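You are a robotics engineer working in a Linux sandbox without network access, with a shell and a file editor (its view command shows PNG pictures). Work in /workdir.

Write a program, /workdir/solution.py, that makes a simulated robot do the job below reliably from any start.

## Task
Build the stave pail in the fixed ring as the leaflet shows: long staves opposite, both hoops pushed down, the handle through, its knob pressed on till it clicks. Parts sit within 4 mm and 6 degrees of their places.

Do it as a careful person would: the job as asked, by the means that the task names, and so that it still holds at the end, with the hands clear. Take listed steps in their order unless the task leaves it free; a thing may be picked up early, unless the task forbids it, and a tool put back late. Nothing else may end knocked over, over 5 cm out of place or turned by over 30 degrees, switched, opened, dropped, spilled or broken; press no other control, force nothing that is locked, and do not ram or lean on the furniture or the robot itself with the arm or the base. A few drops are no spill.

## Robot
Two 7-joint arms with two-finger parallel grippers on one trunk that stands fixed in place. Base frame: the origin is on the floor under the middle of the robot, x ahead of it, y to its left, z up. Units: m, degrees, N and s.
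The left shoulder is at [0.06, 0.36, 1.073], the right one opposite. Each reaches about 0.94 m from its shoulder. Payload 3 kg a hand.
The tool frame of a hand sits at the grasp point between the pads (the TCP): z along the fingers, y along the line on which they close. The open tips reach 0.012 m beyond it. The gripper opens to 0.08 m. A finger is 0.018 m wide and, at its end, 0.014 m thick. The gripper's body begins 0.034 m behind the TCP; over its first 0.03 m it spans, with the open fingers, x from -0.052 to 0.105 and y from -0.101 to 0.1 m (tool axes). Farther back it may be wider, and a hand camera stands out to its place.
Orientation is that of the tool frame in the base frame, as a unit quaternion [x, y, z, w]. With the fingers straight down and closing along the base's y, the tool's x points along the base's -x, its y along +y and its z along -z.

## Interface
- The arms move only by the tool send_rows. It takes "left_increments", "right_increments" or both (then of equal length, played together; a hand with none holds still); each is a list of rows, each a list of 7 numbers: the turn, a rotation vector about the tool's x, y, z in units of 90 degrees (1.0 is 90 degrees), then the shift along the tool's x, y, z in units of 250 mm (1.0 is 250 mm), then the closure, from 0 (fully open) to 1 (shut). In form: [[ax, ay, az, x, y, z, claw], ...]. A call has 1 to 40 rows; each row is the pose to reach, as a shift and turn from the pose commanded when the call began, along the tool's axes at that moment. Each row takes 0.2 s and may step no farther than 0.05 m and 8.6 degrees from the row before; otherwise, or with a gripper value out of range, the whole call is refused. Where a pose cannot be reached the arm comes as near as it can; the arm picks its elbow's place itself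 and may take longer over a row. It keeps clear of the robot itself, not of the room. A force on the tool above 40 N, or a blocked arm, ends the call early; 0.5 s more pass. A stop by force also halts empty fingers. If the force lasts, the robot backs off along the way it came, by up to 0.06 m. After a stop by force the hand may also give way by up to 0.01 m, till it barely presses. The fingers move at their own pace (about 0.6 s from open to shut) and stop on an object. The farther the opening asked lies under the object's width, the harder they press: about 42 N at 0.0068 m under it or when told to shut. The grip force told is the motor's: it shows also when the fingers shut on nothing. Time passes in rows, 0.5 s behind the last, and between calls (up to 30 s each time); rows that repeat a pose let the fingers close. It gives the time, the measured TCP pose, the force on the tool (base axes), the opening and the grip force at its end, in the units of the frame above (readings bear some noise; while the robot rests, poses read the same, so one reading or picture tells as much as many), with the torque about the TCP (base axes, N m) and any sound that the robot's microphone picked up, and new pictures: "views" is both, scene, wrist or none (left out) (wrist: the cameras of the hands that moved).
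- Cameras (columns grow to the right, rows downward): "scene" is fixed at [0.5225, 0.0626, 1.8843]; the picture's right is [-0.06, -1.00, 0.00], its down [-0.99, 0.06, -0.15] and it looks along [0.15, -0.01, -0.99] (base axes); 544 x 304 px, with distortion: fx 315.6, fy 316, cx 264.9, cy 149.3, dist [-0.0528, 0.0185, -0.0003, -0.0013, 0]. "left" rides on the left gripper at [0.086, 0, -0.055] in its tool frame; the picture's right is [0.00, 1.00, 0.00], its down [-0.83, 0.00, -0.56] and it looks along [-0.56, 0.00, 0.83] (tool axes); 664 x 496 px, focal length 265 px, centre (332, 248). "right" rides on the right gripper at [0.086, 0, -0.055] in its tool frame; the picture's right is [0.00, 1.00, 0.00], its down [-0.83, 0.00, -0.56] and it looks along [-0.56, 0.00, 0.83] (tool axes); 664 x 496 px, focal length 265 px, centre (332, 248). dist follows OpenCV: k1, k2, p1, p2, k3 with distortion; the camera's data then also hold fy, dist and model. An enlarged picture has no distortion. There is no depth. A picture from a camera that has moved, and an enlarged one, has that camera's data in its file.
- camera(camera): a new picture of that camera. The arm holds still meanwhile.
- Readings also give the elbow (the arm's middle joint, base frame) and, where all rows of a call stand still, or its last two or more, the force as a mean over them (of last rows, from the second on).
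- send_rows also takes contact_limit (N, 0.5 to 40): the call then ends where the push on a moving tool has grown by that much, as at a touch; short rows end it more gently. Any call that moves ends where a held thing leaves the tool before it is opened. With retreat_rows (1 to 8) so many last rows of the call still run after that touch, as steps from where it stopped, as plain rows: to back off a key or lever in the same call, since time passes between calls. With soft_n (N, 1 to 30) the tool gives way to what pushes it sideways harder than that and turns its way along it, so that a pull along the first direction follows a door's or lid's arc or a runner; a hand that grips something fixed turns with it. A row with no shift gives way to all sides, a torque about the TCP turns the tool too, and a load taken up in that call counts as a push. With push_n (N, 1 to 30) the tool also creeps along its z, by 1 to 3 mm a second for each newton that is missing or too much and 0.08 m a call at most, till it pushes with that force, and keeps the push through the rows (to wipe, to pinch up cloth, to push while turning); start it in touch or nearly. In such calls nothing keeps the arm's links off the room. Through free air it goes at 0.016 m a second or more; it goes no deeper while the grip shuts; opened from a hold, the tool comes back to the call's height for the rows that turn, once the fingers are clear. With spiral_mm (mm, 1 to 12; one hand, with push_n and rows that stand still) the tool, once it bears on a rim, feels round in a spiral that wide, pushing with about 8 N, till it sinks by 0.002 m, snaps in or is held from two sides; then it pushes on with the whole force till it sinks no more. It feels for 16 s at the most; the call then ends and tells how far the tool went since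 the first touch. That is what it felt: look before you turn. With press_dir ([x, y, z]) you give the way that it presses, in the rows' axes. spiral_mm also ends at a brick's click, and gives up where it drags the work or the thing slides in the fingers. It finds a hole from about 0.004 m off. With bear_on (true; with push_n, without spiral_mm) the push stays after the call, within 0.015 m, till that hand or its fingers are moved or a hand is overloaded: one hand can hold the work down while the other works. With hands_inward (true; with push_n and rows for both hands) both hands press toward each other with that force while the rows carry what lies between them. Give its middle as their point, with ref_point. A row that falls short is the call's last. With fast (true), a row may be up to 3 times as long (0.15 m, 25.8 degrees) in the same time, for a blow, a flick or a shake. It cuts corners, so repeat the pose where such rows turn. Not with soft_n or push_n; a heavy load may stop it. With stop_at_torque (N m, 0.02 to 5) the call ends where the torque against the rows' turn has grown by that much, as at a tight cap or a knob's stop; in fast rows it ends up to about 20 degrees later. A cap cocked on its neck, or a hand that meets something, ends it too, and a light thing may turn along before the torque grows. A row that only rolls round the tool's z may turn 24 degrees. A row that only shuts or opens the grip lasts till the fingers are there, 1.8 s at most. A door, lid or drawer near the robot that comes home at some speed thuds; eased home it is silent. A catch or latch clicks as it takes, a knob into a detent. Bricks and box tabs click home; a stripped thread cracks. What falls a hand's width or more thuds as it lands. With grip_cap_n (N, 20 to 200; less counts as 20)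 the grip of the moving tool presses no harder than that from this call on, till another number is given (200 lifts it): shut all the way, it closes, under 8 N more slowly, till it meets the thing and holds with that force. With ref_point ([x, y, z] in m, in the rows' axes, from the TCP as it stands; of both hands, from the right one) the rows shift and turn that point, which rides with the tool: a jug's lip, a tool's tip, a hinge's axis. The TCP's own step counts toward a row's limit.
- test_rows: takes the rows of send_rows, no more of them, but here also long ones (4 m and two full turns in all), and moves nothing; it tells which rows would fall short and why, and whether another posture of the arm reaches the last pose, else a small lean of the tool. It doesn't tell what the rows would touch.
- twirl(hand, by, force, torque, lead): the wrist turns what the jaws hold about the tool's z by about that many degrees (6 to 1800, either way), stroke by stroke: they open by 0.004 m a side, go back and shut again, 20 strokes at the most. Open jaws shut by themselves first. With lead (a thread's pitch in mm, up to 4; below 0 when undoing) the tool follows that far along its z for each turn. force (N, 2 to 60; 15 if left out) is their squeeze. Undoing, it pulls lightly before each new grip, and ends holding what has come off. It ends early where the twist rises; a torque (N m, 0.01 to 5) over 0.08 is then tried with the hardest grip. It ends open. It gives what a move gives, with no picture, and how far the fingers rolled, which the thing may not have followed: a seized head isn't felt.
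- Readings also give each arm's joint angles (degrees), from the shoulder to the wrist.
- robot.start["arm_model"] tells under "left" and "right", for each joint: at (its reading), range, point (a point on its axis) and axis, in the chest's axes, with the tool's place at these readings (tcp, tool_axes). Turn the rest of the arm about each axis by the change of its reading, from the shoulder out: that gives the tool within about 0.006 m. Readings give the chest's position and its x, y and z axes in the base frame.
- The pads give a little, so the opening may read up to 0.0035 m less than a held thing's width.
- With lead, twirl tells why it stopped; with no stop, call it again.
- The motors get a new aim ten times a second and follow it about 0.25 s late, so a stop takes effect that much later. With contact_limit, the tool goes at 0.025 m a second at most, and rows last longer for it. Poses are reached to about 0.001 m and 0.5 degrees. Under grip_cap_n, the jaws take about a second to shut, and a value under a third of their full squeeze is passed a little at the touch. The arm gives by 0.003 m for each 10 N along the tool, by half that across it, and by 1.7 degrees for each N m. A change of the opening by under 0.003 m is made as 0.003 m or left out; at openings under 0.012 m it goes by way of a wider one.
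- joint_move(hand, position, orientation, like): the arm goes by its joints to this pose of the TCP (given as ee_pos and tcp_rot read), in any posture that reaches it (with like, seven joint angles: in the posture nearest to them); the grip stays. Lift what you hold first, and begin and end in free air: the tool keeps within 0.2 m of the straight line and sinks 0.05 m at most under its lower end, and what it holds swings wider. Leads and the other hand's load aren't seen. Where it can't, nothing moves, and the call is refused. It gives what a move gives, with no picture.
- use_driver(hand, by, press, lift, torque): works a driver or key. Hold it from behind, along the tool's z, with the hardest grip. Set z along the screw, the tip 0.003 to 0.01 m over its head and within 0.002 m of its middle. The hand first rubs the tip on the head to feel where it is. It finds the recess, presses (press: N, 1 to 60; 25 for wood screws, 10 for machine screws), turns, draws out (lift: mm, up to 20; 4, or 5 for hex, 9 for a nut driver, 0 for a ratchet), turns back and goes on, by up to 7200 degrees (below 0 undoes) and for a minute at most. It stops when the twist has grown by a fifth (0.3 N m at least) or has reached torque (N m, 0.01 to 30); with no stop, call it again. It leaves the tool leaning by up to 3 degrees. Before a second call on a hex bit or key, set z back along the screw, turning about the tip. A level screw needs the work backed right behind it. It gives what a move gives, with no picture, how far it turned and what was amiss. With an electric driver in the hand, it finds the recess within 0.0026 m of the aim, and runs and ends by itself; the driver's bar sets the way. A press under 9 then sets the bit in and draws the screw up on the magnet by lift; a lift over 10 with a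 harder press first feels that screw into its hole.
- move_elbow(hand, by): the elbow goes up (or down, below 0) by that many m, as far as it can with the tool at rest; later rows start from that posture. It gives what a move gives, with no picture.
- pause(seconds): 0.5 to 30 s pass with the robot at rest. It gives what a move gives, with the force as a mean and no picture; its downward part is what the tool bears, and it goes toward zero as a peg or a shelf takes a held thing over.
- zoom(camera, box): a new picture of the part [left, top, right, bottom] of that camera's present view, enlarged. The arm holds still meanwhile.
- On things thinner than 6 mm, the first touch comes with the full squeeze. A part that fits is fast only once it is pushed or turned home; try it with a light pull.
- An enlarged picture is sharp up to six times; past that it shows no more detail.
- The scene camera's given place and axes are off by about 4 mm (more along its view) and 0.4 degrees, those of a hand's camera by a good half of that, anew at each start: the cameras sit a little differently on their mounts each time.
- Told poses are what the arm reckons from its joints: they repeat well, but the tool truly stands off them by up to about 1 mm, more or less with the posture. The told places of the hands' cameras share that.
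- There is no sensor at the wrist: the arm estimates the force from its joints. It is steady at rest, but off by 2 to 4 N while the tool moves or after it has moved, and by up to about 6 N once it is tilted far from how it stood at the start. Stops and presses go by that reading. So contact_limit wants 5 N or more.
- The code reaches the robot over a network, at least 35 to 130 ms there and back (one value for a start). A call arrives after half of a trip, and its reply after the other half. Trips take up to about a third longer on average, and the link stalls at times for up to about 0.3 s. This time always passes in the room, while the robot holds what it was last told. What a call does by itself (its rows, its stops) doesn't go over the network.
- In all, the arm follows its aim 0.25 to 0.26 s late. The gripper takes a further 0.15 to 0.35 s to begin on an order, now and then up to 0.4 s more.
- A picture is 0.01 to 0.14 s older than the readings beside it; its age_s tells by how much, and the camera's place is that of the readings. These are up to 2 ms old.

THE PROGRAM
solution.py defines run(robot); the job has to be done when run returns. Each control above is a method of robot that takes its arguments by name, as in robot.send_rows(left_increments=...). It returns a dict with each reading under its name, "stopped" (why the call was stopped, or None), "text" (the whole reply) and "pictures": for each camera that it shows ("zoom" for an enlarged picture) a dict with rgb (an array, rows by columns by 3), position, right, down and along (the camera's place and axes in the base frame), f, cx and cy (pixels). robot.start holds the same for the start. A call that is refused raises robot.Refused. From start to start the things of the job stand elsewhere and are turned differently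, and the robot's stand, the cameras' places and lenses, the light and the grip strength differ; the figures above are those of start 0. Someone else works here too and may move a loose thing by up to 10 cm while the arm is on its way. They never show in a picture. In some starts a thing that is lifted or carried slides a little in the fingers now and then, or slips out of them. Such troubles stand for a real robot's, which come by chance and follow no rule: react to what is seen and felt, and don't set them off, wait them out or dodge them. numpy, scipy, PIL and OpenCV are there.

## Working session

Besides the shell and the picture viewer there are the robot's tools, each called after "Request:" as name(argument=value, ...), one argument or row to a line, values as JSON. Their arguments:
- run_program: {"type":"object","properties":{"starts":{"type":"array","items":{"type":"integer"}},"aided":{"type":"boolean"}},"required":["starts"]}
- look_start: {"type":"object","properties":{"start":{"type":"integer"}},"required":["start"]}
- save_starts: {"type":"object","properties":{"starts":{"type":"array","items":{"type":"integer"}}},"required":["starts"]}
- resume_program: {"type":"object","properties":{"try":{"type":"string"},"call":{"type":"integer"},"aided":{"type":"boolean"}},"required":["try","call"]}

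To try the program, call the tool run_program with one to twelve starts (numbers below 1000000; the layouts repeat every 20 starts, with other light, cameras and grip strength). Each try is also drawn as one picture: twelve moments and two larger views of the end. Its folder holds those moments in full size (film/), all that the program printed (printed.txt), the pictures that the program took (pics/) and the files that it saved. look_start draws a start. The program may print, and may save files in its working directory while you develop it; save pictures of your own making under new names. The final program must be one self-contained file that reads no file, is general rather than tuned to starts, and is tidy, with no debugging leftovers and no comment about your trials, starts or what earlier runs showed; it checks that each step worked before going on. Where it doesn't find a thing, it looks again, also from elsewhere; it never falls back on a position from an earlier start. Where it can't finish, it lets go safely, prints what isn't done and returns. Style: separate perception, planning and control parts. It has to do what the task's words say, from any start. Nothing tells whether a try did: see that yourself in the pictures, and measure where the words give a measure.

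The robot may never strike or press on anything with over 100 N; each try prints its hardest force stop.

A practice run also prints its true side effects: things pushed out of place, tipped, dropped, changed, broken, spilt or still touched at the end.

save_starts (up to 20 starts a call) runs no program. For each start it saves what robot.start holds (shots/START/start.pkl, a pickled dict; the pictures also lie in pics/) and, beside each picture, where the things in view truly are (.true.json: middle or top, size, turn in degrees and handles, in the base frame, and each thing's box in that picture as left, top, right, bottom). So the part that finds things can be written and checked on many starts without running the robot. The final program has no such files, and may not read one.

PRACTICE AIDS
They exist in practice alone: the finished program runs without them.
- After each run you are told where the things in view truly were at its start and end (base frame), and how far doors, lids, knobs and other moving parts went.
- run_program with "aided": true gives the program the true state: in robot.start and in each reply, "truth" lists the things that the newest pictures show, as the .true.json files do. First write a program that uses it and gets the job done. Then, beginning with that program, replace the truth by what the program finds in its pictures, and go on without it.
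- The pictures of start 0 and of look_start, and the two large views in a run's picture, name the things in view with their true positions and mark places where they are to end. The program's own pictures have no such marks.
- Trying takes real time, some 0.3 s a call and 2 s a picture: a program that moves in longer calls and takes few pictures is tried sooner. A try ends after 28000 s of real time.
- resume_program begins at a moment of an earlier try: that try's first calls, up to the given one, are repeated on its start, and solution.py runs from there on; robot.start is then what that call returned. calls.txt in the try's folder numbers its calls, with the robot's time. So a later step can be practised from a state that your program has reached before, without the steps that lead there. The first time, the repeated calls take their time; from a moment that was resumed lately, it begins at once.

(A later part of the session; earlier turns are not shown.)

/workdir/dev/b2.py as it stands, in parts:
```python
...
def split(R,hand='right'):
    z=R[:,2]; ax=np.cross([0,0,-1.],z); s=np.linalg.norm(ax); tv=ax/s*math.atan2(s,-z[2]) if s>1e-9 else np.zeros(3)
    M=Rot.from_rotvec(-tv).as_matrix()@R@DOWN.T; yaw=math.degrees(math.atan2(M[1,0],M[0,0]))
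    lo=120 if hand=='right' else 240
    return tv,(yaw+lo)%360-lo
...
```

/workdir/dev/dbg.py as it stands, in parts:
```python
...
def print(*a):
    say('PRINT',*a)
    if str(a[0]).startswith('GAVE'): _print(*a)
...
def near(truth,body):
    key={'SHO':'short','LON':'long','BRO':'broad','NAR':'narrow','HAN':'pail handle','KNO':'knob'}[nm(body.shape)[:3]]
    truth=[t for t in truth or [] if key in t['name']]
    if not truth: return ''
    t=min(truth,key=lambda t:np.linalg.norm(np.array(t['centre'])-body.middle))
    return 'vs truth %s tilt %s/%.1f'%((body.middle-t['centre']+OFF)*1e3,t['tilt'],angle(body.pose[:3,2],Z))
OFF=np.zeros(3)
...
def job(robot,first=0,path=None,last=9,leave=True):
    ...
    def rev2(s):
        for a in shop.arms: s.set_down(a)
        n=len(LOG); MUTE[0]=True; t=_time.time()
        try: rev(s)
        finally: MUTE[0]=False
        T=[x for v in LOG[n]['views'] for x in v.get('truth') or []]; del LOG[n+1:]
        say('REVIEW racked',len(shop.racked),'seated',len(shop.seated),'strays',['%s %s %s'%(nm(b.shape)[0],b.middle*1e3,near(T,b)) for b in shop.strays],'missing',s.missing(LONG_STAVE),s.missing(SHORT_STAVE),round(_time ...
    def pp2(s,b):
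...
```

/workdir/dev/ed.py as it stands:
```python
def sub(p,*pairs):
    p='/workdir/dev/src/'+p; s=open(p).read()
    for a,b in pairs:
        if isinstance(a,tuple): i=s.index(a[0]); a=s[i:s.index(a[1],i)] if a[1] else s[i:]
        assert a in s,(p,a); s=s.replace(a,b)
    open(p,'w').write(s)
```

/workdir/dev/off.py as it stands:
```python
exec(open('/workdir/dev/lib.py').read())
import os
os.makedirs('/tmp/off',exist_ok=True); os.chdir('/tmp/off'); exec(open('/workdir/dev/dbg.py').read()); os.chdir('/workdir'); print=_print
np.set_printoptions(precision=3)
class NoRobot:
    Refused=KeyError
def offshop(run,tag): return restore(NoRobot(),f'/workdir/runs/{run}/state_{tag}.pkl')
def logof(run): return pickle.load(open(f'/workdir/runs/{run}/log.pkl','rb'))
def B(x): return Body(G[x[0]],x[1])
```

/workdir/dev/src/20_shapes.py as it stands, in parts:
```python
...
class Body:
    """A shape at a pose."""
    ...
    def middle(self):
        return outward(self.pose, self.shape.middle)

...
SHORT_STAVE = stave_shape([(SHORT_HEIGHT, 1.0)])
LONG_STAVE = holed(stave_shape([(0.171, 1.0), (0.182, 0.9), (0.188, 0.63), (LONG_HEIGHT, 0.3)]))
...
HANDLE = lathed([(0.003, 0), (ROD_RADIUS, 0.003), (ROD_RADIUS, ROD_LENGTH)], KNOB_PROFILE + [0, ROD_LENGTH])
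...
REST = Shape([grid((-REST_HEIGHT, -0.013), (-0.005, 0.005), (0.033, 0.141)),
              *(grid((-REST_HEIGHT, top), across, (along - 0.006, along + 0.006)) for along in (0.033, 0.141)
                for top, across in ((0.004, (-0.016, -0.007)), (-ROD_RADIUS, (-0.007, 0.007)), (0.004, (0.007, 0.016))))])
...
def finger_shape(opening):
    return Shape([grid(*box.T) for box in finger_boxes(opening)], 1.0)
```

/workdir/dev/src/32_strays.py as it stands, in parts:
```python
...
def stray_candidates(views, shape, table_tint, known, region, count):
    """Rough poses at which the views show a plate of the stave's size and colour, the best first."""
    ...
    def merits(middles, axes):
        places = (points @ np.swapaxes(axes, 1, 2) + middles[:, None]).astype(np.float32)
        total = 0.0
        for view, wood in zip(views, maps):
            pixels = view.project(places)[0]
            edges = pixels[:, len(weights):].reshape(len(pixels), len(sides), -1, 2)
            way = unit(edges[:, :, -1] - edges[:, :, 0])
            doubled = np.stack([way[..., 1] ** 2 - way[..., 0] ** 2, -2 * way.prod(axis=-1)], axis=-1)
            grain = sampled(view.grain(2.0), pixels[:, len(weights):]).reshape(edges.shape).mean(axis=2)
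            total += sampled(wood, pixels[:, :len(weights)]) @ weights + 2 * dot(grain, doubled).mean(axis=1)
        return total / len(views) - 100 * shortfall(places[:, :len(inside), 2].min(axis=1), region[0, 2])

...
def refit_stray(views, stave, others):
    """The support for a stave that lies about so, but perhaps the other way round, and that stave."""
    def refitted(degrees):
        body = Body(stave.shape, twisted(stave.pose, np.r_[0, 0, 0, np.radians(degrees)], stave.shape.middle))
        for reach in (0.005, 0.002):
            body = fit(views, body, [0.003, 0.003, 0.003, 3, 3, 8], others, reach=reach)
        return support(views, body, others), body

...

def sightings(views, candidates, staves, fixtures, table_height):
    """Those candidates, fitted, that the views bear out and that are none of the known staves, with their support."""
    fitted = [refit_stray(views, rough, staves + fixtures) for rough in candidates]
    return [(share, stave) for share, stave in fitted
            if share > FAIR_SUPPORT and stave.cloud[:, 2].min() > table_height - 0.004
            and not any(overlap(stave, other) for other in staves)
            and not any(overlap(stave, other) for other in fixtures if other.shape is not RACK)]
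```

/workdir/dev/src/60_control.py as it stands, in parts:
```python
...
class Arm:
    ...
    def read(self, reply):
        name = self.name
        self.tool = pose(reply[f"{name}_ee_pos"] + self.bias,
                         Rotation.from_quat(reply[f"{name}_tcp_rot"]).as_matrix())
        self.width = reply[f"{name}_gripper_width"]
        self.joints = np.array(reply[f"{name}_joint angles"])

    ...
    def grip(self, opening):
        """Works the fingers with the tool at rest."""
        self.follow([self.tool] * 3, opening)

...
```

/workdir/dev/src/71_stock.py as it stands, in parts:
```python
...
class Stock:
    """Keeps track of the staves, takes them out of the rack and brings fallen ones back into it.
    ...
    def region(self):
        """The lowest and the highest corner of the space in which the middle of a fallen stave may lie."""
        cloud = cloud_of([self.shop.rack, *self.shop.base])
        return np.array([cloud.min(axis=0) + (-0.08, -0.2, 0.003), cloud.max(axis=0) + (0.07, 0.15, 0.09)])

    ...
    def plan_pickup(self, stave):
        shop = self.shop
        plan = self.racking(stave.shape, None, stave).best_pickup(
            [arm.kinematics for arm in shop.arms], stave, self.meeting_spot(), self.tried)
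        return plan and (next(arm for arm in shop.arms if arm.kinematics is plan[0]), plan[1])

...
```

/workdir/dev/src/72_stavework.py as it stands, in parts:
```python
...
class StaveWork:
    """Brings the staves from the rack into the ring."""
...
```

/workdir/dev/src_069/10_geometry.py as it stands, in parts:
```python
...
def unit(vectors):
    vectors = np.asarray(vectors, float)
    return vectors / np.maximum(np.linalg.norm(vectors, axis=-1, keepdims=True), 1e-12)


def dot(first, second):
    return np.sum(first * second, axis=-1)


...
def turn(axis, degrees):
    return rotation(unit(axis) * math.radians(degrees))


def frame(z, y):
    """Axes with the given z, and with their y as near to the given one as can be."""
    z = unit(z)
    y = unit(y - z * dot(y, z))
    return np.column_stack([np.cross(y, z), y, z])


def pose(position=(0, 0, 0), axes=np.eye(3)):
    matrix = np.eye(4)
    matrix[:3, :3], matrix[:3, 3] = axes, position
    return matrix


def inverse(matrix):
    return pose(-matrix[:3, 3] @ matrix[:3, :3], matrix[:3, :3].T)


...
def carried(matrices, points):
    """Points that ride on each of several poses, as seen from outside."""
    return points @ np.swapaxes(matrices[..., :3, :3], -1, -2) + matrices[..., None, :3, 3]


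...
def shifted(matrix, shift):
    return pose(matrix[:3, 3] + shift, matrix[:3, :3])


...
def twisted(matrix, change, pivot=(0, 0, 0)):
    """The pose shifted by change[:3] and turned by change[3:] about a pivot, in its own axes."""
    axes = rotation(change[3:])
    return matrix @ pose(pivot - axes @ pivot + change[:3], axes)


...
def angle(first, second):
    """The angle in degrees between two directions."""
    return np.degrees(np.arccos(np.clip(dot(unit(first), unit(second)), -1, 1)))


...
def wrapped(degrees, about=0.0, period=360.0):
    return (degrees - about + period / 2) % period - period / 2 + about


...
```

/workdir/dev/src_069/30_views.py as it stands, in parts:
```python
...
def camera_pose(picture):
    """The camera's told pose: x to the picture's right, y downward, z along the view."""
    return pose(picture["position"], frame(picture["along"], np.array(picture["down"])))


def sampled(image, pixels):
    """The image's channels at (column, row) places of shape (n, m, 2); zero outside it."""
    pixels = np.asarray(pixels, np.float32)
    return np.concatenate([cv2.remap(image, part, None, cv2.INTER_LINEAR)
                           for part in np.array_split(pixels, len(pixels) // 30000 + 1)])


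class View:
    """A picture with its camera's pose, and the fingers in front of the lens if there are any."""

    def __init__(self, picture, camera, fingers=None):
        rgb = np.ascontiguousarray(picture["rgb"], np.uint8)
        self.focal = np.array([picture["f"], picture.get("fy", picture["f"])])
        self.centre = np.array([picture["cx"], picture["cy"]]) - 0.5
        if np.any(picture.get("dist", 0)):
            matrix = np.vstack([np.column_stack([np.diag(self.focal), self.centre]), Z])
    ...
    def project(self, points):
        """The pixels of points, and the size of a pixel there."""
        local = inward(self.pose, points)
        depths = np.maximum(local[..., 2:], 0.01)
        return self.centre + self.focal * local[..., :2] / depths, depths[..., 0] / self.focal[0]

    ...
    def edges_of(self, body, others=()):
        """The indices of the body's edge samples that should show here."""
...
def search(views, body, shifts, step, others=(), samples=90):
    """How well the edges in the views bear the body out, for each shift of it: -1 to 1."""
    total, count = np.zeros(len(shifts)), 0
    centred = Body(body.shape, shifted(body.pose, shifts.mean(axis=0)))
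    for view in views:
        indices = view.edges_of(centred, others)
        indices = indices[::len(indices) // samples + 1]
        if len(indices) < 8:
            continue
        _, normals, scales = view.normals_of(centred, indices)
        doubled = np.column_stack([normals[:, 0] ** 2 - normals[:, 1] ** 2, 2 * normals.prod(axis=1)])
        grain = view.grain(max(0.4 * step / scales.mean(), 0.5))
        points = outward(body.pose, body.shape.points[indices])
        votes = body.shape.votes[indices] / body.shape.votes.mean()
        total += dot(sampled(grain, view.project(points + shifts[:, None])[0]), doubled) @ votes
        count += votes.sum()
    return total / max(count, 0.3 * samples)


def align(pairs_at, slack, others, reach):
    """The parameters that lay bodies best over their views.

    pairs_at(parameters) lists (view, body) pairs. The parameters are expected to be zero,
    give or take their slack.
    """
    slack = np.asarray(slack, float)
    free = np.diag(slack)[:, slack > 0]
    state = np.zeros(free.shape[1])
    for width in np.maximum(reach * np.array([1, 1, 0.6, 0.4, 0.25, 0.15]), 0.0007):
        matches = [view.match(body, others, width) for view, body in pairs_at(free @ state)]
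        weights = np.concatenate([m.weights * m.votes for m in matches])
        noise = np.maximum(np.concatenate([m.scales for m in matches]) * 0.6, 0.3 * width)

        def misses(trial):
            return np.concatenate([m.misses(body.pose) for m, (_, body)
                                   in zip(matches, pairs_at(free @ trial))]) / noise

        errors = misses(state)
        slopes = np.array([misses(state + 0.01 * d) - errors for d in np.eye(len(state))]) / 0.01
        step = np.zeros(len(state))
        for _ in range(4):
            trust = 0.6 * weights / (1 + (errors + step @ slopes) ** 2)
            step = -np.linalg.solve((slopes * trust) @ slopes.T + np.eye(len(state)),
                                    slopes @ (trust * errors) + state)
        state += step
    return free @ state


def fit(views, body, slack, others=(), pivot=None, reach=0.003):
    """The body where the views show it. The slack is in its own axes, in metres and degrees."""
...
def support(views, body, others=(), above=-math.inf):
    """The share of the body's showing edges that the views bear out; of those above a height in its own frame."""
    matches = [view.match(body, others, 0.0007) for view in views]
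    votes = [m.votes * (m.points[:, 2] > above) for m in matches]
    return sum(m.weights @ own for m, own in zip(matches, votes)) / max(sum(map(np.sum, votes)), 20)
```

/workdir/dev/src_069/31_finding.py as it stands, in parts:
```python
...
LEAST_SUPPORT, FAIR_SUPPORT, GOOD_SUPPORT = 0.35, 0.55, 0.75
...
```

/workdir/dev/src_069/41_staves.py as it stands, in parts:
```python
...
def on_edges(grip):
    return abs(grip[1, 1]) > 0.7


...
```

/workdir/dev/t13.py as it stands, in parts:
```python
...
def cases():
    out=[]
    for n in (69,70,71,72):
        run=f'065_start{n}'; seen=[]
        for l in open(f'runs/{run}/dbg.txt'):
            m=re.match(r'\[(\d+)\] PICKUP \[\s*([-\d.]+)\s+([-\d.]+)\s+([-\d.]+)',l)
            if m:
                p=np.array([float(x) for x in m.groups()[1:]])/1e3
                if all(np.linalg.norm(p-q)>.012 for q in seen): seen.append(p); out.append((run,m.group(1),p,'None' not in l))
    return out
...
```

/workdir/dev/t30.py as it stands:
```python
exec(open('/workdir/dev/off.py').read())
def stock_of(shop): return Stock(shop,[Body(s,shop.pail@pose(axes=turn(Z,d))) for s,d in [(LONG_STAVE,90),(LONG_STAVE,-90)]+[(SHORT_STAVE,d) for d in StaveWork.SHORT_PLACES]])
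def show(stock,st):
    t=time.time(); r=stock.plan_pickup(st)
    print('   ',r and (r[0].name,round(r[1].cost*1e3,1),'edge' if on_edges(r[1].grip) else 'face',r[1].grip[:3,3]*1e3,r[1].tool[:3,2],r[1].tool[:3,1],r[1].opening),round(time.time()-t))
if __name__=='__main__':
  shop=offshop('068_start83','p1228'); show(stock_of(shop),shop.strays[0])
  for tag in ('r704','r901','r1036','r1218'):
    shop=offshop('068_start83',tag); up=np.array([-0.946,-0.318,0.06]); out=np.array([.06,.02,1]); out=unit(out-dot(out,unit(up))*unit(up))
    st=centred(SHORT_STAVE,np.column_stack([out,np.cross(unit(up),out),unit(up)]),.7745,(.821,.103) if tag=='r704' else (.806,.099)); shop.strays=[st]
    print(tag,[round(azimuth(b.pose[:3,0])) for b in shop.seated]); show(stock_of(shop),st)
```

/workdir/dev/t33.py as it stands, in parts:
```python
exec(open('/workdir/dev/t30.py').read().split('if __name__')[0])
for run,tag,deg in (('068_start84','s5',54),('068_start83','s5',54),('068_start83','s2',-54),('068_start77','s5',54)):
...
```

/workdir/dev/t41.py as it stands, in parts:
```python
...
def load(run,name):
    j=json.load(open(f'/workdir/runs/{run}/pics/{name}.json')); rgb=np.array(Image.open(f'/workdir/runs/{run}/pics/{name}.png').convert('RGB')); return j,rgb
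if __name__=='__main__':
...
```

View /workdir/pics/m.png

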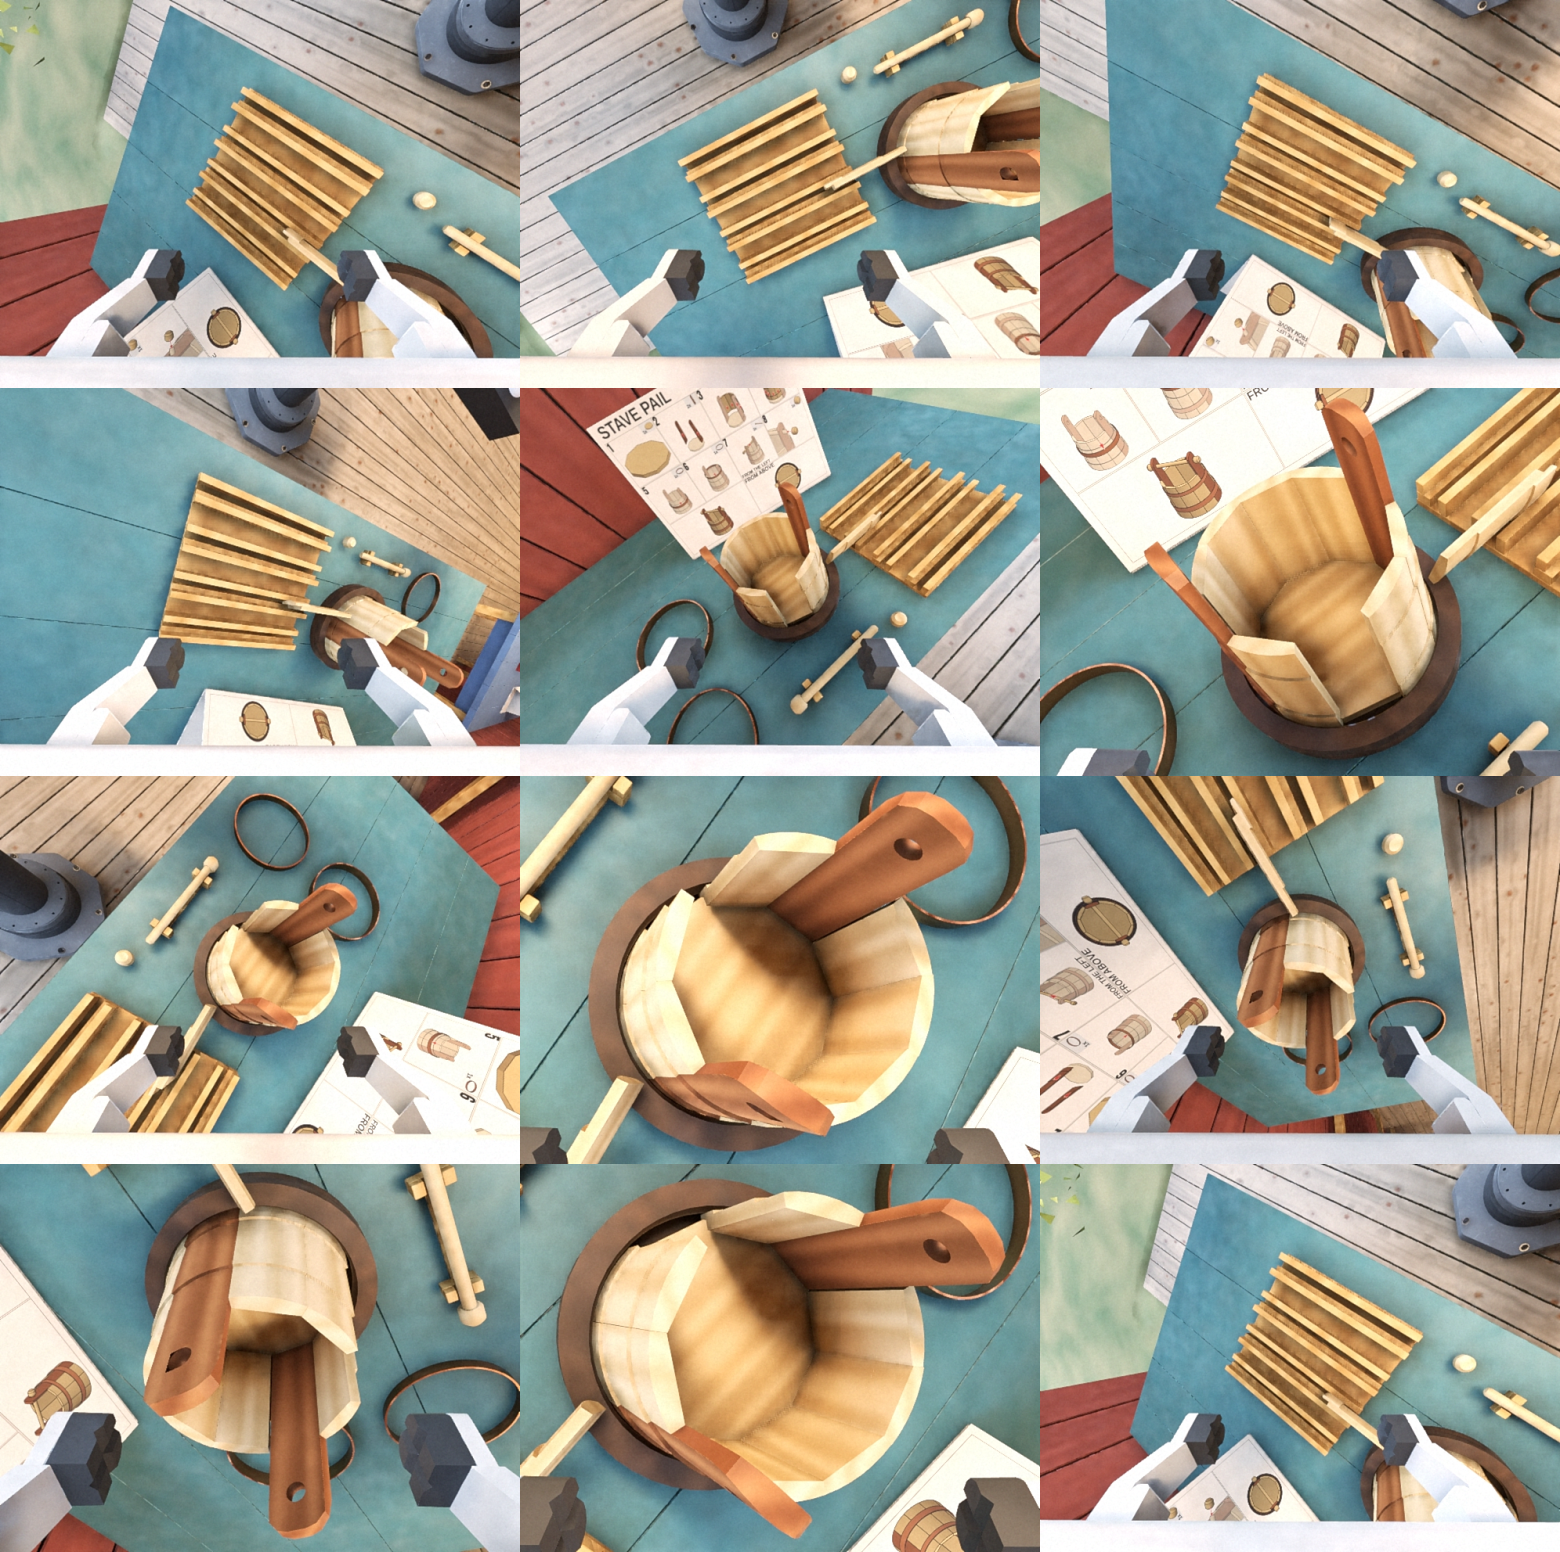

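```bash
cd /workdir; cat > dev/t42.py <<'E'
exec(open('/workdir/dev/t30.py').read().split("if __name__")[0])
import re
def pic(run,name,shop,arm=None):
    j=json.load(open(f'/workdir/runs/{run}/pics/{name}.json')); j['rgb']=np.array(Image.open(f'/workdir/runs/{run}/pics/{name}.png').convert('RGB'))
    if arm is None:
        arm=shop.right
    cam=shifted(camera_pose(j),arm.bias)@arm.correction
    return j,cam,arm
def review_set(run,call):
    shop=offshop(run,'r%d'%call)
    names=sorted((f[:-4] for f in os.listdir(f'/workdir/runs/{run}/pics') if f.endswith('png') and int(f.split('_')[0])<=call+2),key=lambda n:int(n.split('_')[0]))
    k=max(i for i,n in enumerate(names) if n.endswith('right')); tail=names[k+2:]; names=names[:k+2]; wide=[]; close=[]
    while len(wide)<7:
        n=names.pop(); j,cam,arm=pic(run,n,shop)
        if n.endswith('right'): wide.append(View(j,cam,Body(finger_shape(.08),cam@inverse(arm.mount@arm.correction))))
        elif len(wide)<3: close.append([j,cam])
    close=[View(j,cam,w.fingers) for (j,cam),w in zip(close,wide)]
    return shop,wide[::-1],close[::-1],tail
if __name__=='__main__':
  for run in sorted(os.listdir('runs')):
    if run[:3]=='069':
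        for l in open(f'runs/{run}/dbg.txt'):
            if 'REVIEW' in l and not ('[] missing 0 0' in l): print(run[-2:],re.sub(r'\s+',' ',l.replace('vs truth','~').replace('REVIEW racked','').replace('seated','').replace('strays',''))[:130])
E
python3 dev/t42.py | awk 'NR%1==0' | cut -c1-110 | grep -v "^92 \[2[3-9]\|^92 \[3"
```

```text
87 [329] 6 3 ['S [776.2 143.7 776.4] ~ [ 0.4 -0.4 -0.2] tilt 84/83.8'] missing 0 0 157 
87 [705] 2 7 ['S [791.2 -46.1 792. ] ~ [ 0.4 -0.2 0.4] tilt 78/77.6'] missing 0 0 142 
87 [786] 2 7 [] missing 0 1 209 
87 [906] 0 9 [] missing 0 1 144 
87 [974] 0 9 [] missing 0 1 182 
87 [1076] 0 9 [] missing 0 1 344 
87 [1169] 0 9 [] missing 0 1 356 
87 [1241] 0 9 [] missing 0 1 199 
87 [1296] 0 9 [] missing 0 1 182 
87 [1365] 0 9 ['S [772.5 -49.1 787.4] ~ [-0.4 -0.2 0.8] tilt 85/85.0'] missing 0 0 160 
88 [402] 4 5 ['S [689.7 189.9 760.3] ~ [ 0. -0.1 0.1] tilt 75/75.1'] missing 0 0 138 
88 [490] 4 5 ['S [694.9 194.2 759.9] ~ [ 0.3 0.1 -0.3] tilt 72/72.1'] missing 0 0 165 
88 [576] 4 5 ['S [698. 196.2 759.3] ~ [0.3 0.2 0.1] tilt 73/72.7'] missing 0 0 160 
88 [659] 4 5 ['S [698.4 196.9 759.1] ~ [ 0.8 -0.2 -0.2] tilt 73/72.8'] missing 0 0 129 
88 [803] 3 6 ['S [698.4 197.1 758.9] ~ [ 0.7 0.1 -0.4] tilt 73/73.1'] missing 0 0 167 
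88 [906] 3 6 ['S [677. 51.2 753.7] ~ [0.3 0.2 0.5] tilt 95/94.9'] missing 0 0 146 
88 [995] 3 6 ['S [676.9 51.2 753. ] ~ [ 0.3 0.1 -0.2] tilt 95/94.7'] missing 0 0 186 
88 [1083] 3 6 ['S [676.9 51.2 753.4] ~ [0.3 0.1 0.1] tilt 95/94.8'] missing 0 0 157 
88 [1320] 2 7 ['S [685. 55.6 751.6] ~ [ 0.4 -0.5 0.4] tilt 95/94.7'] missing 0 0 204 
88 [1405] 2 7 ['S [685. 55.7 751.5] ~ [ 0.4 -0.4 0.2] tilt 95/94.8'] missing 0 0 176 
88 [1521] 1 8 ['S [685. 55.6 751.5] ~ [ 0.4 -0.4 0.2] tilt 95/94.8'] missing 0 0 213 
88 [1607] 1 8 ['S [685. 55.7 751.7] ~ [ 0.3 -0.4 0.5] tilt 95/94.8'] missing 0 0 149 
88 [1689] 1 8 ['S [685. 55.6 751.4] ~ [ 0.4 -0.4 0.2] tilt 95/94.8'] missing 0 0 128 
88 [1783] 1 8 ['S [684.8 55.6 751.9] ~ [ 0.2 -0.4 0.6] tilt 95/94.9'] missing 0 0 132 
89 [313] 8 1 ['L [811.2 72.6 841.8] ~ [ 1.8 4.5 -2.8] tilt 26/31.6'] missing 0 0 162 
89 [452] 8 1 ['L [896.7 -66.4 770.6] ~ [ 0.3 0.6 -0.9] tilt 110/110.0'] missing 0 0 180 
89 [553] 7 1 ['L [896.6 -66.5 770.9] ~ [ 0.2 0.4 -0.7] tilt 110/110.1', 'S [742.6 90.8 778.3] ~ [ 0.2 -0.2 -0.
89 [669] 7 1 ['L [896.7 -66.5 770.6] ~ [ 0.3 0.5 -0.9] tilt 110/110.0', 'S [745. 91.6 777.3] ~ [-0.3 -0.4 -0.2
89 [784] 8 1 ['L [896.6 -66.4 770.7] ~ [ 0.2 0.6 -0.9] tilt 110/109.9'] missing 0 0 174 
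89 [911] 6 2 ['L [896.5 -66.5 770.6] ~ [ 0.1 0.4 -1. ] tilt 110/109.9', 'S [607.3 54.7 747.4] ~ [-0.1 -0.3 -0.
89 [1046] 5 3 ['L [896.7 -66.7 771.8] ~ [0.4 0.2 0.3] tilt 110/101.4', 'S [607.3 54.7 747.1] ~ [-0.1 -0.3 -0.4
89 [1150] 5 3 ['L [896.6 -66.7 771. ] ~ [ 0.3 0.2 -0.5] tilt 110/110.2', 'S [607.2 54.7 746.9] ~ [-0.2 -0.4 -0
89 [1251] 5 3 ['L [896.6 -66.5 770.8] ~ [ 0.2 0.5 -0.7] tilt 110/110.1', 'S [607.2 54.7 747.3] ~ [-0.2 -0.3 -0
89 [1351] 5 3 ['L [896.7 -66.6 771.8] ~ [0.4 0.3 0.3] tilt 110/101.5', 'S [607.2 54.7 747.1] ~ [-0.2 -0.4 -0.5
89 [1481] 5 3 ['L [896.7 -66.8 771.1] ~ [ 0.3 0.2 -0.5] tilt 110/110.2', 'S [607.2 54.6 747.2] ~ [-0.2 -0.4 -0
89 [1614] 4 4 ['L [896.6 -66.7 771.2] ~ [ 0.2 0.3 -0.3] tilt 110/110.2', 'S [607.3 54.7 747. ] ~ [-0. -0.3 -0.
89 [1738] 4 4 ['L [896.6 -66.7 770.9] ~ [ 0.3 0.3 -0.7] tilt 110/110.2', 'S [602.7 51.3 747.2] ~ [ 0.3 -0.7 -0
89 [1843] 5 4 ['L [896.7 -66.9 771.3] ~ [ 0.4 0.1 -0.2] tilt 110/110.2'] missing 0 0 147 
90 [376] 5 4 [] missing 0 1 100 
90 [541] 3 5 ['S [ 716.9 -213.7 797.8] ~ [-0.2 0.3 -0.9] tilt 48/48.2'] missing 0 1 227 
90 [624] 3 5 ['S [ 716.8 -214. 798.1] ~ [-0.4 -0. -0.6] tilt 48/48.1', 'S [ 718.5 -158. 781.8] ~ [-0.7 -0. 0.1
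90 [719] 3 5 ['S [787.4 133. 758.7] ~ [-91.8 9. -59. ] tilt 0/88.9', 'S [ 716.7 -214.2 798.2] ~ [-0.5 -0.2 -0.
90 [788] 3 5 ['S [ 716.9 -213.9 798.2] ~ [-0.2 0.1 -0.5] tilt 48/48.0'] missing 0 1 166 
90 [926] 2 6 ['S [ 716.7 -213.9 798.1] ~ [-0.4 0.1 -0.5] tilt 48/48.1'] missing 0 1 204 
90 [1019] 2 6 ['S [ 716.7 -214.1 798.3] ~ [-0.5 -0.1 -0.4] tilt 48/47.9', 'S [ 718.4 -158. 782. ] ~ [-0.8 -0. 
90 [1122] 3 6 ['S [ 718.8 -158. 781.3] ~ [-0.4 0. -0.4] tilt 93/92.2'] missing 0 0 185 
90 [1197] 3 6 ['S [ 718.6 -157.7 781.9] ~ [-0.6 0.3 0.2] tilt 93/92.2'] missing 0 0 205 
90 [1284] 3 6 ['S [786.3 132.8 757.2] ~ [-66.9 -25.2 -60.4] tilt 0/92.5'] missing 0 0 205 
90 [1415] 1 8 ['S [ 717.9 -157.2 781.4] ~ [-0.3 -0.2 -0.2] tilt 93/92.5'] missing 0 0 189 
91 [220] 8 1 ['L [ 992.9 -146. 748.3] ~ [ 0.2 -0.5 -0.4] tilt 86/86.1'] missing 0 0 150 
91 [481] 3 5 ['L [ 992.8 -146. 747.9] ~ [ 0.2 -0.5 -0.7] tilt 86/86.0', 'S [764.8 -3.8 776.3] ~ [ 0.2 -0.3 -0.
91 [592] 4 5 ['L [ 992.9 -145.9 748.2] ~ [ 0.2 -0.4 -0.5] tilt 86/86.0'] missing 0 0 163 
91 [775] 0 9 ['L [ 992.8 -146. 748.2] ~ [ 0.2 -0.4 -0.4] tilt 86/86.1'] missing 0 0 140 
91 [834] 0 9 [] missing 1 0 109 
91 [903] 0 9 ['L [ 992.9 -145.9 748.1] ~ [ 0.2 -0.4 -0.5] tilt 86/86.1'] missing 0 0 144 
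91 [972] 0 9 ['L [ 992.7 -145.7 748.1] ~ [ 0.1 -0.2 -0.5] tilt 86/86.1'] missing 0 0 185 
91 [1047] 0 9 ['L [ 992.7 -145.9 748.1] ~ [ 0.1 -0.4 -0.5] tilt 86/86.1'] missing 0 0 146 
91 [1113] 0 9 ['L [ 992.8 -146. 748. ] ~ [ 0.2 -0.5 -0.7] tilt 86/86.1'] missing 0 0 177 
91 [1182] 0 9 ['L [ 992.7 -145.9 748.1] ~ [ 0.1 -0.4 -0.6] tilt 86/86.1'] missing 0 0 177 
91 [1251] 0 9 ['L [ 992.7 -146. 748. ] ~ [ 0.1 -0.5 -0.6] tilt 86/86.1'] missing 0 0 216 
91 [1326] 0 9 ['L [ 992.7 -145.8 748.1] ~ [ 0.1 -0.3 -0.5] tilt 86/86.2'] missing 0 0 148 
91 [1396] 0 9 ['L [ 992.7 -146. 748.4] ~ [ 0.1 -0.4 -0.2] tilt 86/86.2'] missing 0 0 143 
91 [1464] 0 9 ['L [ 992.8 -146. 748.2] ~ [ 0.2 -0.5 -0.4] tilt 86/86.1'] missing 0 0 180 
92 [220] 9 0 ['L [809. 78.9 775.8] ~ [ 0.1 -0.7 0.7] tilt 86/85.9'] missing 0 0 187 
92 [471] 9 0 ['L [809. 84.9 775.9] ~ [ 0. -0.6 0.8] tilt 86/85.8'] missing 0 0 193 
92 [562] 9 0 ['L [809.1 85.8 775.3] ~ [0.1 0.2 0.2] tilt 86/85.6'] missing 0 0 203 
92 [777] 9 0 ['L [ 780.6 -136. 822.2] ~ [0.6 0.5 0.1] tilt 58/57.8'] missing 0 0 168 
92 [872] 9 0 ['L [773.8 70.7 774.2] ~ [-0.2 0.1 0.1] tilt 96/95.7'] missing 0 0 184 
92 [1068] 7 2 ['L [763.5 73.6 773.7] ~ [-0.4 0.1 0.7] tilt 96/95.5'] missing 0 0 180 
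92 [1464] 5 4 [] missing 1 0 322 
92 [1698] 3 5 ['L [978.2 197.3 751. ] ~ [ 0.3 -0.2 -0.1] tilt 91/91.0'] missing 0 1 160 
92 [1868] 3 5 ['L [988.4 215.8 750.1] ~ [ 0.4 0.3 -0. ] tilt 91/91.5'] missing 0 1 146 
92 [1975] 3 5 ['L [988.2 216. 750.1] ~ [0.3 0.4 0. ] tilt 91/91.5'] missing 0 1 264 
92 [2129] 3 5 ['L [993.9 222.6 749.7] ~ [ 0.9 0. -0.3] tilt 91/91.1'] missing 0 1 184 
92 [2242] 3 5 [] missing 1 1 95 
```

```bash
cd /workdir; cat > dev/t43.py <<'E'
exec(open('/workdir/dev/t42.py').read().split("if __name__")[0])
CASES=[('87',c,1365,0) for c in (786,906,974,1076,1169,1241,1296)]+[('90',c,1122,0) for c in (376,541,719,788,926,1284)]+[('87',329,329,0),('87',705,705,0),('88',402,402,0),('88',906,906,0),('89',452,452,0),('89',553,553,1),('89',911,911,1),('91',481,481,1),('92',220,220,0),('92',777,777,0),('92',872,872,0),('90',541,541,0)]
def case(n,c,t,i):
    run='069_start'+n; shop,wide,close,tail=review_set(run,c); true=offshop(run,'r%d'%t).strays[i]
    shop.strays=[s for s in shop.strays if np.linalg.norm(s.middle-true.middle)>.03 and s.middle[2]>.76 or s.shape is not true.shape]
    P=pose([.645,.043,.758],frame(Y,X)); shop.loose=[Body(HANDLE,P)]; shop.rest=Body(REST,P)
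    return shop,wide,close,true
def err(a,b):
    return '%.0fmm %.0f/%.0f'%(np.linalg.norm(a.middle-b.middle)*1e3,abs(wrapped(angle(a.pose[:3,2],b.pose[:3,2]),period=180)),abs(wrapped(angle(a.pose[:3,0],b.pose[:3,0]),period=180)))
if __name__=='__main__':
  for k,cs in enumerate(CASES):
    if k%2!=int(sys.argv[1]): continue
    shop,wide,close,true=case(*cs); stock=stock_of(shop); known=shop.racked+shop.seated+shop.strays+shop.loose; t=time.time()
    C=stray_candidates(wide,true.shape,shop.tint,known,stock.region(),12); d=[np.linalg.norm(c.middle-true.middle) for c in C]; j=int(np.argmin(d)); t1=time.time()
    others=known+[shop.rack,*shop.base]; share,b=refit_stray(wide,C[j],others)
    print(cs[:2],'true sup %.2f'%support(wide,fit(wide,true,[.001]*3+[1]*3,others),others),'rank',j,err(C[j],true),'refit %.2f'%share,err(b,true),'t %.0f %.0f'%(t1-t,time.time()-t1),flush=True)
E
export OMP_NUM_THREADS=1 OPENBLAS_NUM_THREADS=1; (python3 dev/t43.py 0 > /tmp/a0 2>&1 & python3 dev/t43.py 1 > /tmp/a1 2>&1; wait); sort /tmp/a0 /tmp/a1
```

```text
                                                  ^
                                                  ^
    exec(open('/workdir/dev/t30.py').read().split("
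    exec(open('/workdir/dev/t30.py').read().split("
    exec(open('/workdir/dev/t42.py').read().split("if __name__")[0])
    exec(open('/workdir/dev/t42.py').read().split("if __name__")[0])
    ~~~~^^^^^^^^^^^^^^^^^^^^^^^^^^^^^^^^^^^^^^^^^^^^^^^^^^^^^^^^^^^^
    ~~~~^^^^^^^^^^^^^^^^^^^^^^^^^^^^^^^^^^^^^^^^^^^^^^^^^^^^^^^^^^^^
  File "/workdir/dev/t43.py", line 1, in <module>
  File "/workdir/dev/t43.py", line 1, in <module>
  File "<string>", line 1
  File "<string>", line 1
SyntaxError: unterminated string literal (detected at line 1)
SyntaxError: unterminated string literal (detected at line 1)
Traceback (most recent call last):
Traceback (most recent call last):
```

```bash
cd /workdir; cat > dev/rv.py <<'E'
exec(open('/workdir/dev/off.py').read())
import re
def stock_of(shop): return Stock(shop,[Body(s,shop.pail@pose(axes=turn(Z,d))) for s,d in [(LONG_STAVE,90),(LONG_STAVE,-90)]+[(SHORT_STAVE,d) for d in StaveWork.SHORT_PLACES]])
def show(stock,st):
    t=time.time(); r=stock.plan_pickup(st)
    print('   ',r and (r[0].name,round(r[1].cost*1e3,1),'edge' if on_edges(r[1].grip) else 'face',r[1].grip[:3,3]*1e3,r[1].tool[:3,2],r[1].tool[:3,1],r[1].opening),round(time.time()-t))
E
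sed -n '/^def pic/,/return shop,wide/p' dev/t42.py >> dev/rv.py; sed -n '/^CASES/,/^    return .%.0fmm/p' dev/t43.py >> dev/rv.py; (echo "exec(open('/workdir/dev/rv.py').read())"; sed -n '/^if __name__/,$p' dev/t43.py) > /tmp/x; mv /tmp/x dev/t43.py
cat > dev/par.sh <<'E'
#!/bin/bash
cd /workdir; export OMP_NUM_THREADS=1 OPENBLAS_NUM_THREADS=1; f=$1; shift; python3 $f 0 "$@" > /tmp/a0 2>&1 & python3 $f 1 "$@" > /tmp/a1 2>&1; wait; sort /tmp/a0 /tmp/a1
E
chmod +x dev/par.sh; dev/par.sh dev/t43.py
```

```text
                         ~~~~^^^^^
    shop,wide,close,true=case(*cs); stock=stock_of(shop); known=shop.racked+shop.seated+shop.strays+shop.loose; t=time.time()
  File "/workdir/dev/t43.py", line 5, in <module>
  File "<string>", line 18, in review_set
  File "<string>", line 25, in case
('87', 1076) true sup 0.81 rank 1 13mm 7/12 refit 0.63 12mm 5/6 t 3 4
('87', 1169) true sup 0.81 rank 3 11mm 3/11 refit 0.64 12mm 8/7 t 3 4
('87', 1241) true sup 0.82 rank 1 7mm 18/7 refit 0.53 6mm 15/7 t 3 4
('87', 1296) true sup 0.77 rank 11 13mm 29/10 refit 0.55 13mm 24/8 t 3 4
('87', 705) true sup 0.18 rank 4 57mm 77/15 refit 0.57 53mm 78/16 t 3 3
('87', 786) true sup 0.34 rank 0 20mm 14/42 refit 0.71 20mm 11/42 t 3 4
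('87', 906) true sup 0.77 rank 0 6mm 18/10 refit 0.66 5mm 9/10 t 3 4
('87', 974) true sup 0.82 rank 2 11mm 24/10 refit 0.58 4mm 16/10 t 4 4
('88', 906) true sup 0.18 rank 3 88mm 42/89 refit 0.25 88mm 44/89 t 3 2
('89', 553) true sup 0.44 rank 0 2mm 6/7 refit 0.45 1mm 1/1 t 3 4
('90', 1284) true sup 0.60 rank 1 9mm 7/10 refit 0.60 1mm 0/1 t 4 3
('90', 376) true sup 0.21 rank 0 96mm 87/14 refit 0.55 93mm 87/16 t 4 2
('90', 541) true sup 0.50 rank 5 218mm 39/21 refit 0.23 221mm 40/20 t 4 2
('90', 541) true sup 0.54 rank 1 3mm 3/18 refit 0.54 1mm 0/1 t 2 2
('90', 719) true sup 0.62 rank 0 2mm 7/7 refit 0.62 1mm 0/1 t 4 3
('90', 788) true sup 0.62 rank 4 4mm 8/8 refit 0.62 1mm 1/1 t 4 3
('90', 926) true sup 0.60 rank 4 5mm 3/5 refit 0.60 1mm 1/1 t 4 3
('91', 481) true sup 0.42 rank 3 4mm 3/3 refit 0.48 3mm 10/19 t 3 4
('92', 777) true sup 0.26 rank 4 70mm 53/52 refit 0.23 71mm 51/49 t 3 1
IndexError: pop from empty list
Traceback (most recent call last):
```

```bash
cd /workdir; ls runs/069_start87/pics | grep png | awk -F_ '$1>630 && $1<712' | tr '\n' ' '; echo; ls runs/069_start92/pics | grep png | awk -F_ '$1>710 && $1<785' | tr '\n' ' '; echo;  ls runs/069_start92/pics | grep png | awk -F_ '$1>140 && $1<225' | tr '\n' ' '; sed -n 655,690p runs/069_start87/calls.txt | grep -v send_rows
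```

```text
636_zoom.png 638_zoom.png 651_zoom.png 661_zoom.png 669_zoom.png 671_zoom.png 684_zoom.png 689_zoom.png 695_zoom.png 
715_right.png 720_right.png 721_zoom.png 727_right.png 728_zoom.png 733_right.png 734_zoom.png 741_zoom.png 749_zoom.png 751_zoom.png 761_zoom.png 771_zoom.png 
170_zoom.png 176_zoom.png 181_zoom.png 197_right.png 203_right.png 208_right.png 213_right.png 219_right.png 220_zoom.png 656 1140.6 s camera
661 1145.8 s camera
666 1151.9 s camera
671 1156.5 s camera
676 1164.5 s camera
677 1164.6 s zoom
682 1168.8 s camera
683 1168.9 s zoom
688 1177.1 s camera
689 1177.2 s zoom
```

```bash
cd /workdir; python3 - <<'E'
p='dev/rv.py'; s=open(p).read()
i=s.index("    names=sorted("); j=s.index("    k=max(i")
s=s[:i]+"""    names=sorted((f[:-4] for f in os.listdir(f'/workdir/runs/{run}/pics') if f.endswith('png') and f[:3]!='000'),key=lambda n:int(n.split('_')[0]))
    calls=[int(l.split()[0]) for l in open(f'/workdir/runs/{run}/calls.txt') if l.split()[-1] in('camera','zoom')]
    assert len(calls)==len(names),(len(calls),len(names)); names=[n for n,c in zip(names,calls) if c<=call]
"""+s[j:]
open(p,'w').write(s)
E
dev/par.sh dev/t43.py
```

```text
('87', 1076) true sup 0.82 rank 5 12mm 25/8 refit 0.56 8mm 23/11 t 3 3
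('87', 1169) true sup 0.82 rank 0 11mm 27/11 refit 0.59 9mm 20/9 t 3 4
('87', 1241) true sup 0.77 rank 1 10mm 42/9 refit 0.53 9mm 38/8 t 3 3
('87', 1296) true sup 0.78 rank 3 9mm 24/6 refit 0.55 9mm 27/11 t 3 4
('87', 329) true sup 0.68 rank 0 1mm 6/8 refit 0.68 0mm 0/1 t 3 5
('87', 705) true sup 0.71 rank 0 6mm 8/9 refit 0.71 1mm 0/1 t 4 4
('87', 786) true sup 0.77 rank 1 13mm 16/7 refit 0.58 11mm 5/7 t 3 4
('87', 906) true sup 0.82 rank 4 13mm 21/6 refit 0.54 11mm 21/12 t 3 3
('87', 974) true sup 0.81 rank 2 11mm 18/14 refit 0.54 14mm 9/5 t 3 3
('88', 402) true sup 0.76 rank 9 2mm 6/6 refit 0.76 0mm 0/2 t 4 3
('88', 906) true sup 0.82 rank 0 3mm 3/3 refit 0.82 0mm 0/1 t 3 3
('89', 452) true sup 0.77 rank 0 2mm 1/6 refit 0.77 1mm 0/1 t 3 3
('89', 553) true sup 0.61 rank 0 4mm 7/8 refit 0.61 0mm 1/3 t 3 4
('89', 911) true sup 0.66 rank 0 5mm 1/3 refit 0.66 1mm 1/0 t 3 2
('90', 1284) true sup 0.55 rank 1 7mm 2/10 refit 0.56 1mm 1/2 t 3 3
('90', 376) true sup 0.23 rank 0 227mm 36/18 refit 0.23 227mm 32/19 t 3 2
('90', 541) true sup 0.59 rank 0 5mm 9/19 refit 0.59 1mm 0/1 t 3 2
('90', 541) true sup 0.59 rank 1 4mm 10/11 refit 0.60 1mm 0/0 t 4 3
('90', 719) true sup 0.62 rank 3 5mm 8/7 refit 0.61 1mm 1/1 t 4 3
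('90', 788) true sup 0.60 rank 4 5mm 4/4 refit 0.60 1mm 1/1 t 4 3
('90', 926) true sup 0.61 rank 3 3mm 6/7 refit 0.61 1mm 0/1 t 4 3
('91', 481) true sup 0.56 rank 0 6mm 9/9 refit 0.58 3mm 10/19 t 3 4
('92', 220) true sup 0.86 rank 0 4mm 8/15 refit 0.86 1mm 0/1 t 3 6
('92', 777) true sup 0.77 rank 0 1mm 4/5 refit 0.56 6mm 5/5 t 3 3
('92', 872) true sup 0.85 rank 0 5mm 3/5 refit 0.85 1mm 0/1 t 3 6
```

```bash
cd /workdir; cat > dev/e1.py <<'E'
exec(open('/workdir/dev/ed.py').read())
sub('30_views.py',("def align(pairs_at",'''def hone(views, body, others, spread, samples=50):
    """The body, shifted and turned about its middle by about the spread, where edges bear it out best.

    The search is by chance, in ever smaller steps. The spread is in the body's own axes, in metres and degrees.
    """
    random, shape, showing = np.random.default_rng(0), body.shape, []
    for view in views:
        indices = view.edges_of(body, others)
        showing.append(indices[::len(indices) // samples + 1])
    poses = (body.pose @ pose(shape.middle))[None]
    for scale, keep in zip((1, 0.6, 0.35, 0.2), (25, 10, 5, 1)):
        changes = scale * random.normal(size=(800, 6)) * np.r_[spread[:3], np.radians(spread[3:])]
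        changes[:len(poses)] = 0
        steps = np.tile(np.eye(4), (len(changes), 1, 1))
        steps[:, :3, :3], steps[:, :3, 3] = Rotation.from_rotvec(changes[:, 3:]).as_matrix(), changes[:, :3]
        poses, scores = np.resize(poses, steps.shape) @ steps, np.zeros(len(steps))
        for view, indices in zip(views, showing):
            if len(indices):
                points = shape.points[indices] - shape.middle
                pixels, sizes = view.project(carried(poses, points))
                way = view.project(carried(poses, points + 1e-3 * shape.tangents[indices]))[0] - pixels
                grain = sampled(view.grain(max(0.0025 * scale / sizes.mean(), 0.5)), pixels)
                scores += dot(grain, doubled(unit(way)[..., ::-1] * [1, -1])) @ shape.votes[indices]
        poses = poses[np.argsort(-scores)[:keep]]
    return Body(shape, poses[0] @ pose(-shape.middle))


def align(pairs_at'''),
 ('''class View:''','''def doubled(directions):
    """Directions in a picture as vectors at twice their angles, so that opposite ones count alike."""
    return np.stack([directions[..., 0] ** 2 - directions[..., 1] ** 2, 2 * directions.prod(axis=-1)], axis=-1)


class View:'''),
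 ("""        doubled = np.column_stack([normals[:, 0] ** 2 - normals[:, 1] ** 2, 2 * normals.prod(axis=1)])
""",""),
 ("view.project(points + shifts[:, None])[0]), doubled) @ votes","view.project(points + shifts[:, None])[0]), doubled(normals)) @ votes"))
sub('32_strays.py',
 ("""            way = unit(edges[:, :, -1] - edges[:, :, 0])
            doubled = np.stack([way[..., 1] ** 2 - way[..., 0] ** 2, -2 * way.prod(axis=-1)], axis=-1)
""","""            along = doubled(unit(edges[:, :, -1] - edges[:, :, 0]))
"""),("+ 2 * dot(grain, doubled).mean(axis=1)","- 2 * dot(grain, along).mean(axis=1)"),
 (("    def refitted(degrees):","def sightings"),'''    def refitted(body, spread):
        body = hone(views, body, others, np.multiply(spread, [0.005, 0.005, 0.007, 10, 8, 15]))
        body = fit(views, body, [0.002, 0.002, 0.002, 2, 2, 5], others, reach=0.002)
        return support(views, body, others), body

    def flips(body):
        return [Body(body.shape, twisted(body.pose, np.r_[0, 0, 0, math.pi * axis], body.shape.middle))
                for axis in (X, Y, Z)]

    best = refitted(stave, 1)
    for spread in (1, 0.5):
        if best[0] < LEAST_SUPPORT - 0.05:
            break
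        best = max([best, *(refitted(body, spread) for body in [best[1], *flips(best[1])])], key=lambda item: item[0])
    return best


'''))
E
python3 dev/e1.py; dev/par.sh dev/t43.py
```

```text
('87', 1076) true sup 0.82 rank 5 12mm 25/8 refit 0.82 1mm 0/0 t 3 4
('87', 1169) true sup 0.82 rank 0 11mm 27/11 refit 0.61 11mm 15/2 t 3 4
('87', 1241) true sup 0.77 rank 1 10mm 42/9 refit 0.56 22mm 38/8 t 3 4
('87', 1296) true sup 0.78 rank 3 9mm 24/6 refit 0.78 0mm 0/0 t 3 4
('87', 329) true sup 0.68 rank 0 1mm 6/8 refit 0.68 0mm 0/1 t 3 4
('87', 705) true sup 0.71 rank 0 6mm 8/9 refit 0.71 1mm 0/1 t 3 4
('87', 786) true sup 0.77 rank 1 13mm 16/7 refit 0.78 0mm 0/0 t 4 4
('87', 906) true sup 0.82 rank 4 13mm 21/6 refit 0.82 0mm 0/0 t 4 4
('87', 974) true sup 0.81 rank 2 11mm 18/14 refit 0.81 0mm 0/0 t 3 4
('88', 402) true sup 0.76 rank 9 2mm 6/6 refit 0.75 0mm 0/2 t 3 3
('88', 906) true sup 0.82 rank 0 3mm 3/3 refit 0.82 1mm 0/1 t 3 4
('89', 452) true sup 0.77 rank 0 2mm 1/6 refit 0.78 1mm 0/1 t 4 4
('89', 553) true sup 0.61 rank 0 4mm 7/8 refit 0.61 0mm 1/3 t 3 5
('89', 911) true sup 0.66 rank 0 5mm 1/3 refit 0.66 1mm 1/0 t 3 3
('90', 1284) true sup 0.55 rank 1 7mm 2/10 refit 0.56 1mm 1/2 t 3 3
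('90', 376) true sup 0.23 rank 0 227mm 36/18 refit 0.29 244mm 33/48 t 3 1
('90', 541) true sup 0.59 rank 0 5mm 9/19 refit 0.59 1mm 0/1 t 3 3
('90', 541) true sup 0.59 rank 1 4mm 10/11 refit 0.60 1mm 0/0 t 3 3
('90', 719) true sup 0.62 rank 3 5mm 8/7 refit 0.62 1mm 1/1 t 3 3
('90', 788) true sup 0.60 rank 4 5mm 4/4 refit 0.60 1mm 1/1 t 3 3
('90', 926) true sup 0.61 rank 3 3mm 6/7 refit 0.61 1mm 0/1 t 3 3
('91', 481) true sup 0.56 rank 0 6mm 9/9 refit 0.60 3mm 10/18 t 4 4
('92', 220) true sup 0.86 rank 0 4mm 8/15 refit 0.87 1mm 0/1 t 3 5
('92', 777) true sup 0.77 rank 0 1mm 4/5 refit 0.76 0mm 0/0 t 3 4
('92', 872) true sup 0.85 rank 0 5mm 3/5 refit 0.85 1mm 1/1 t 4 5
```

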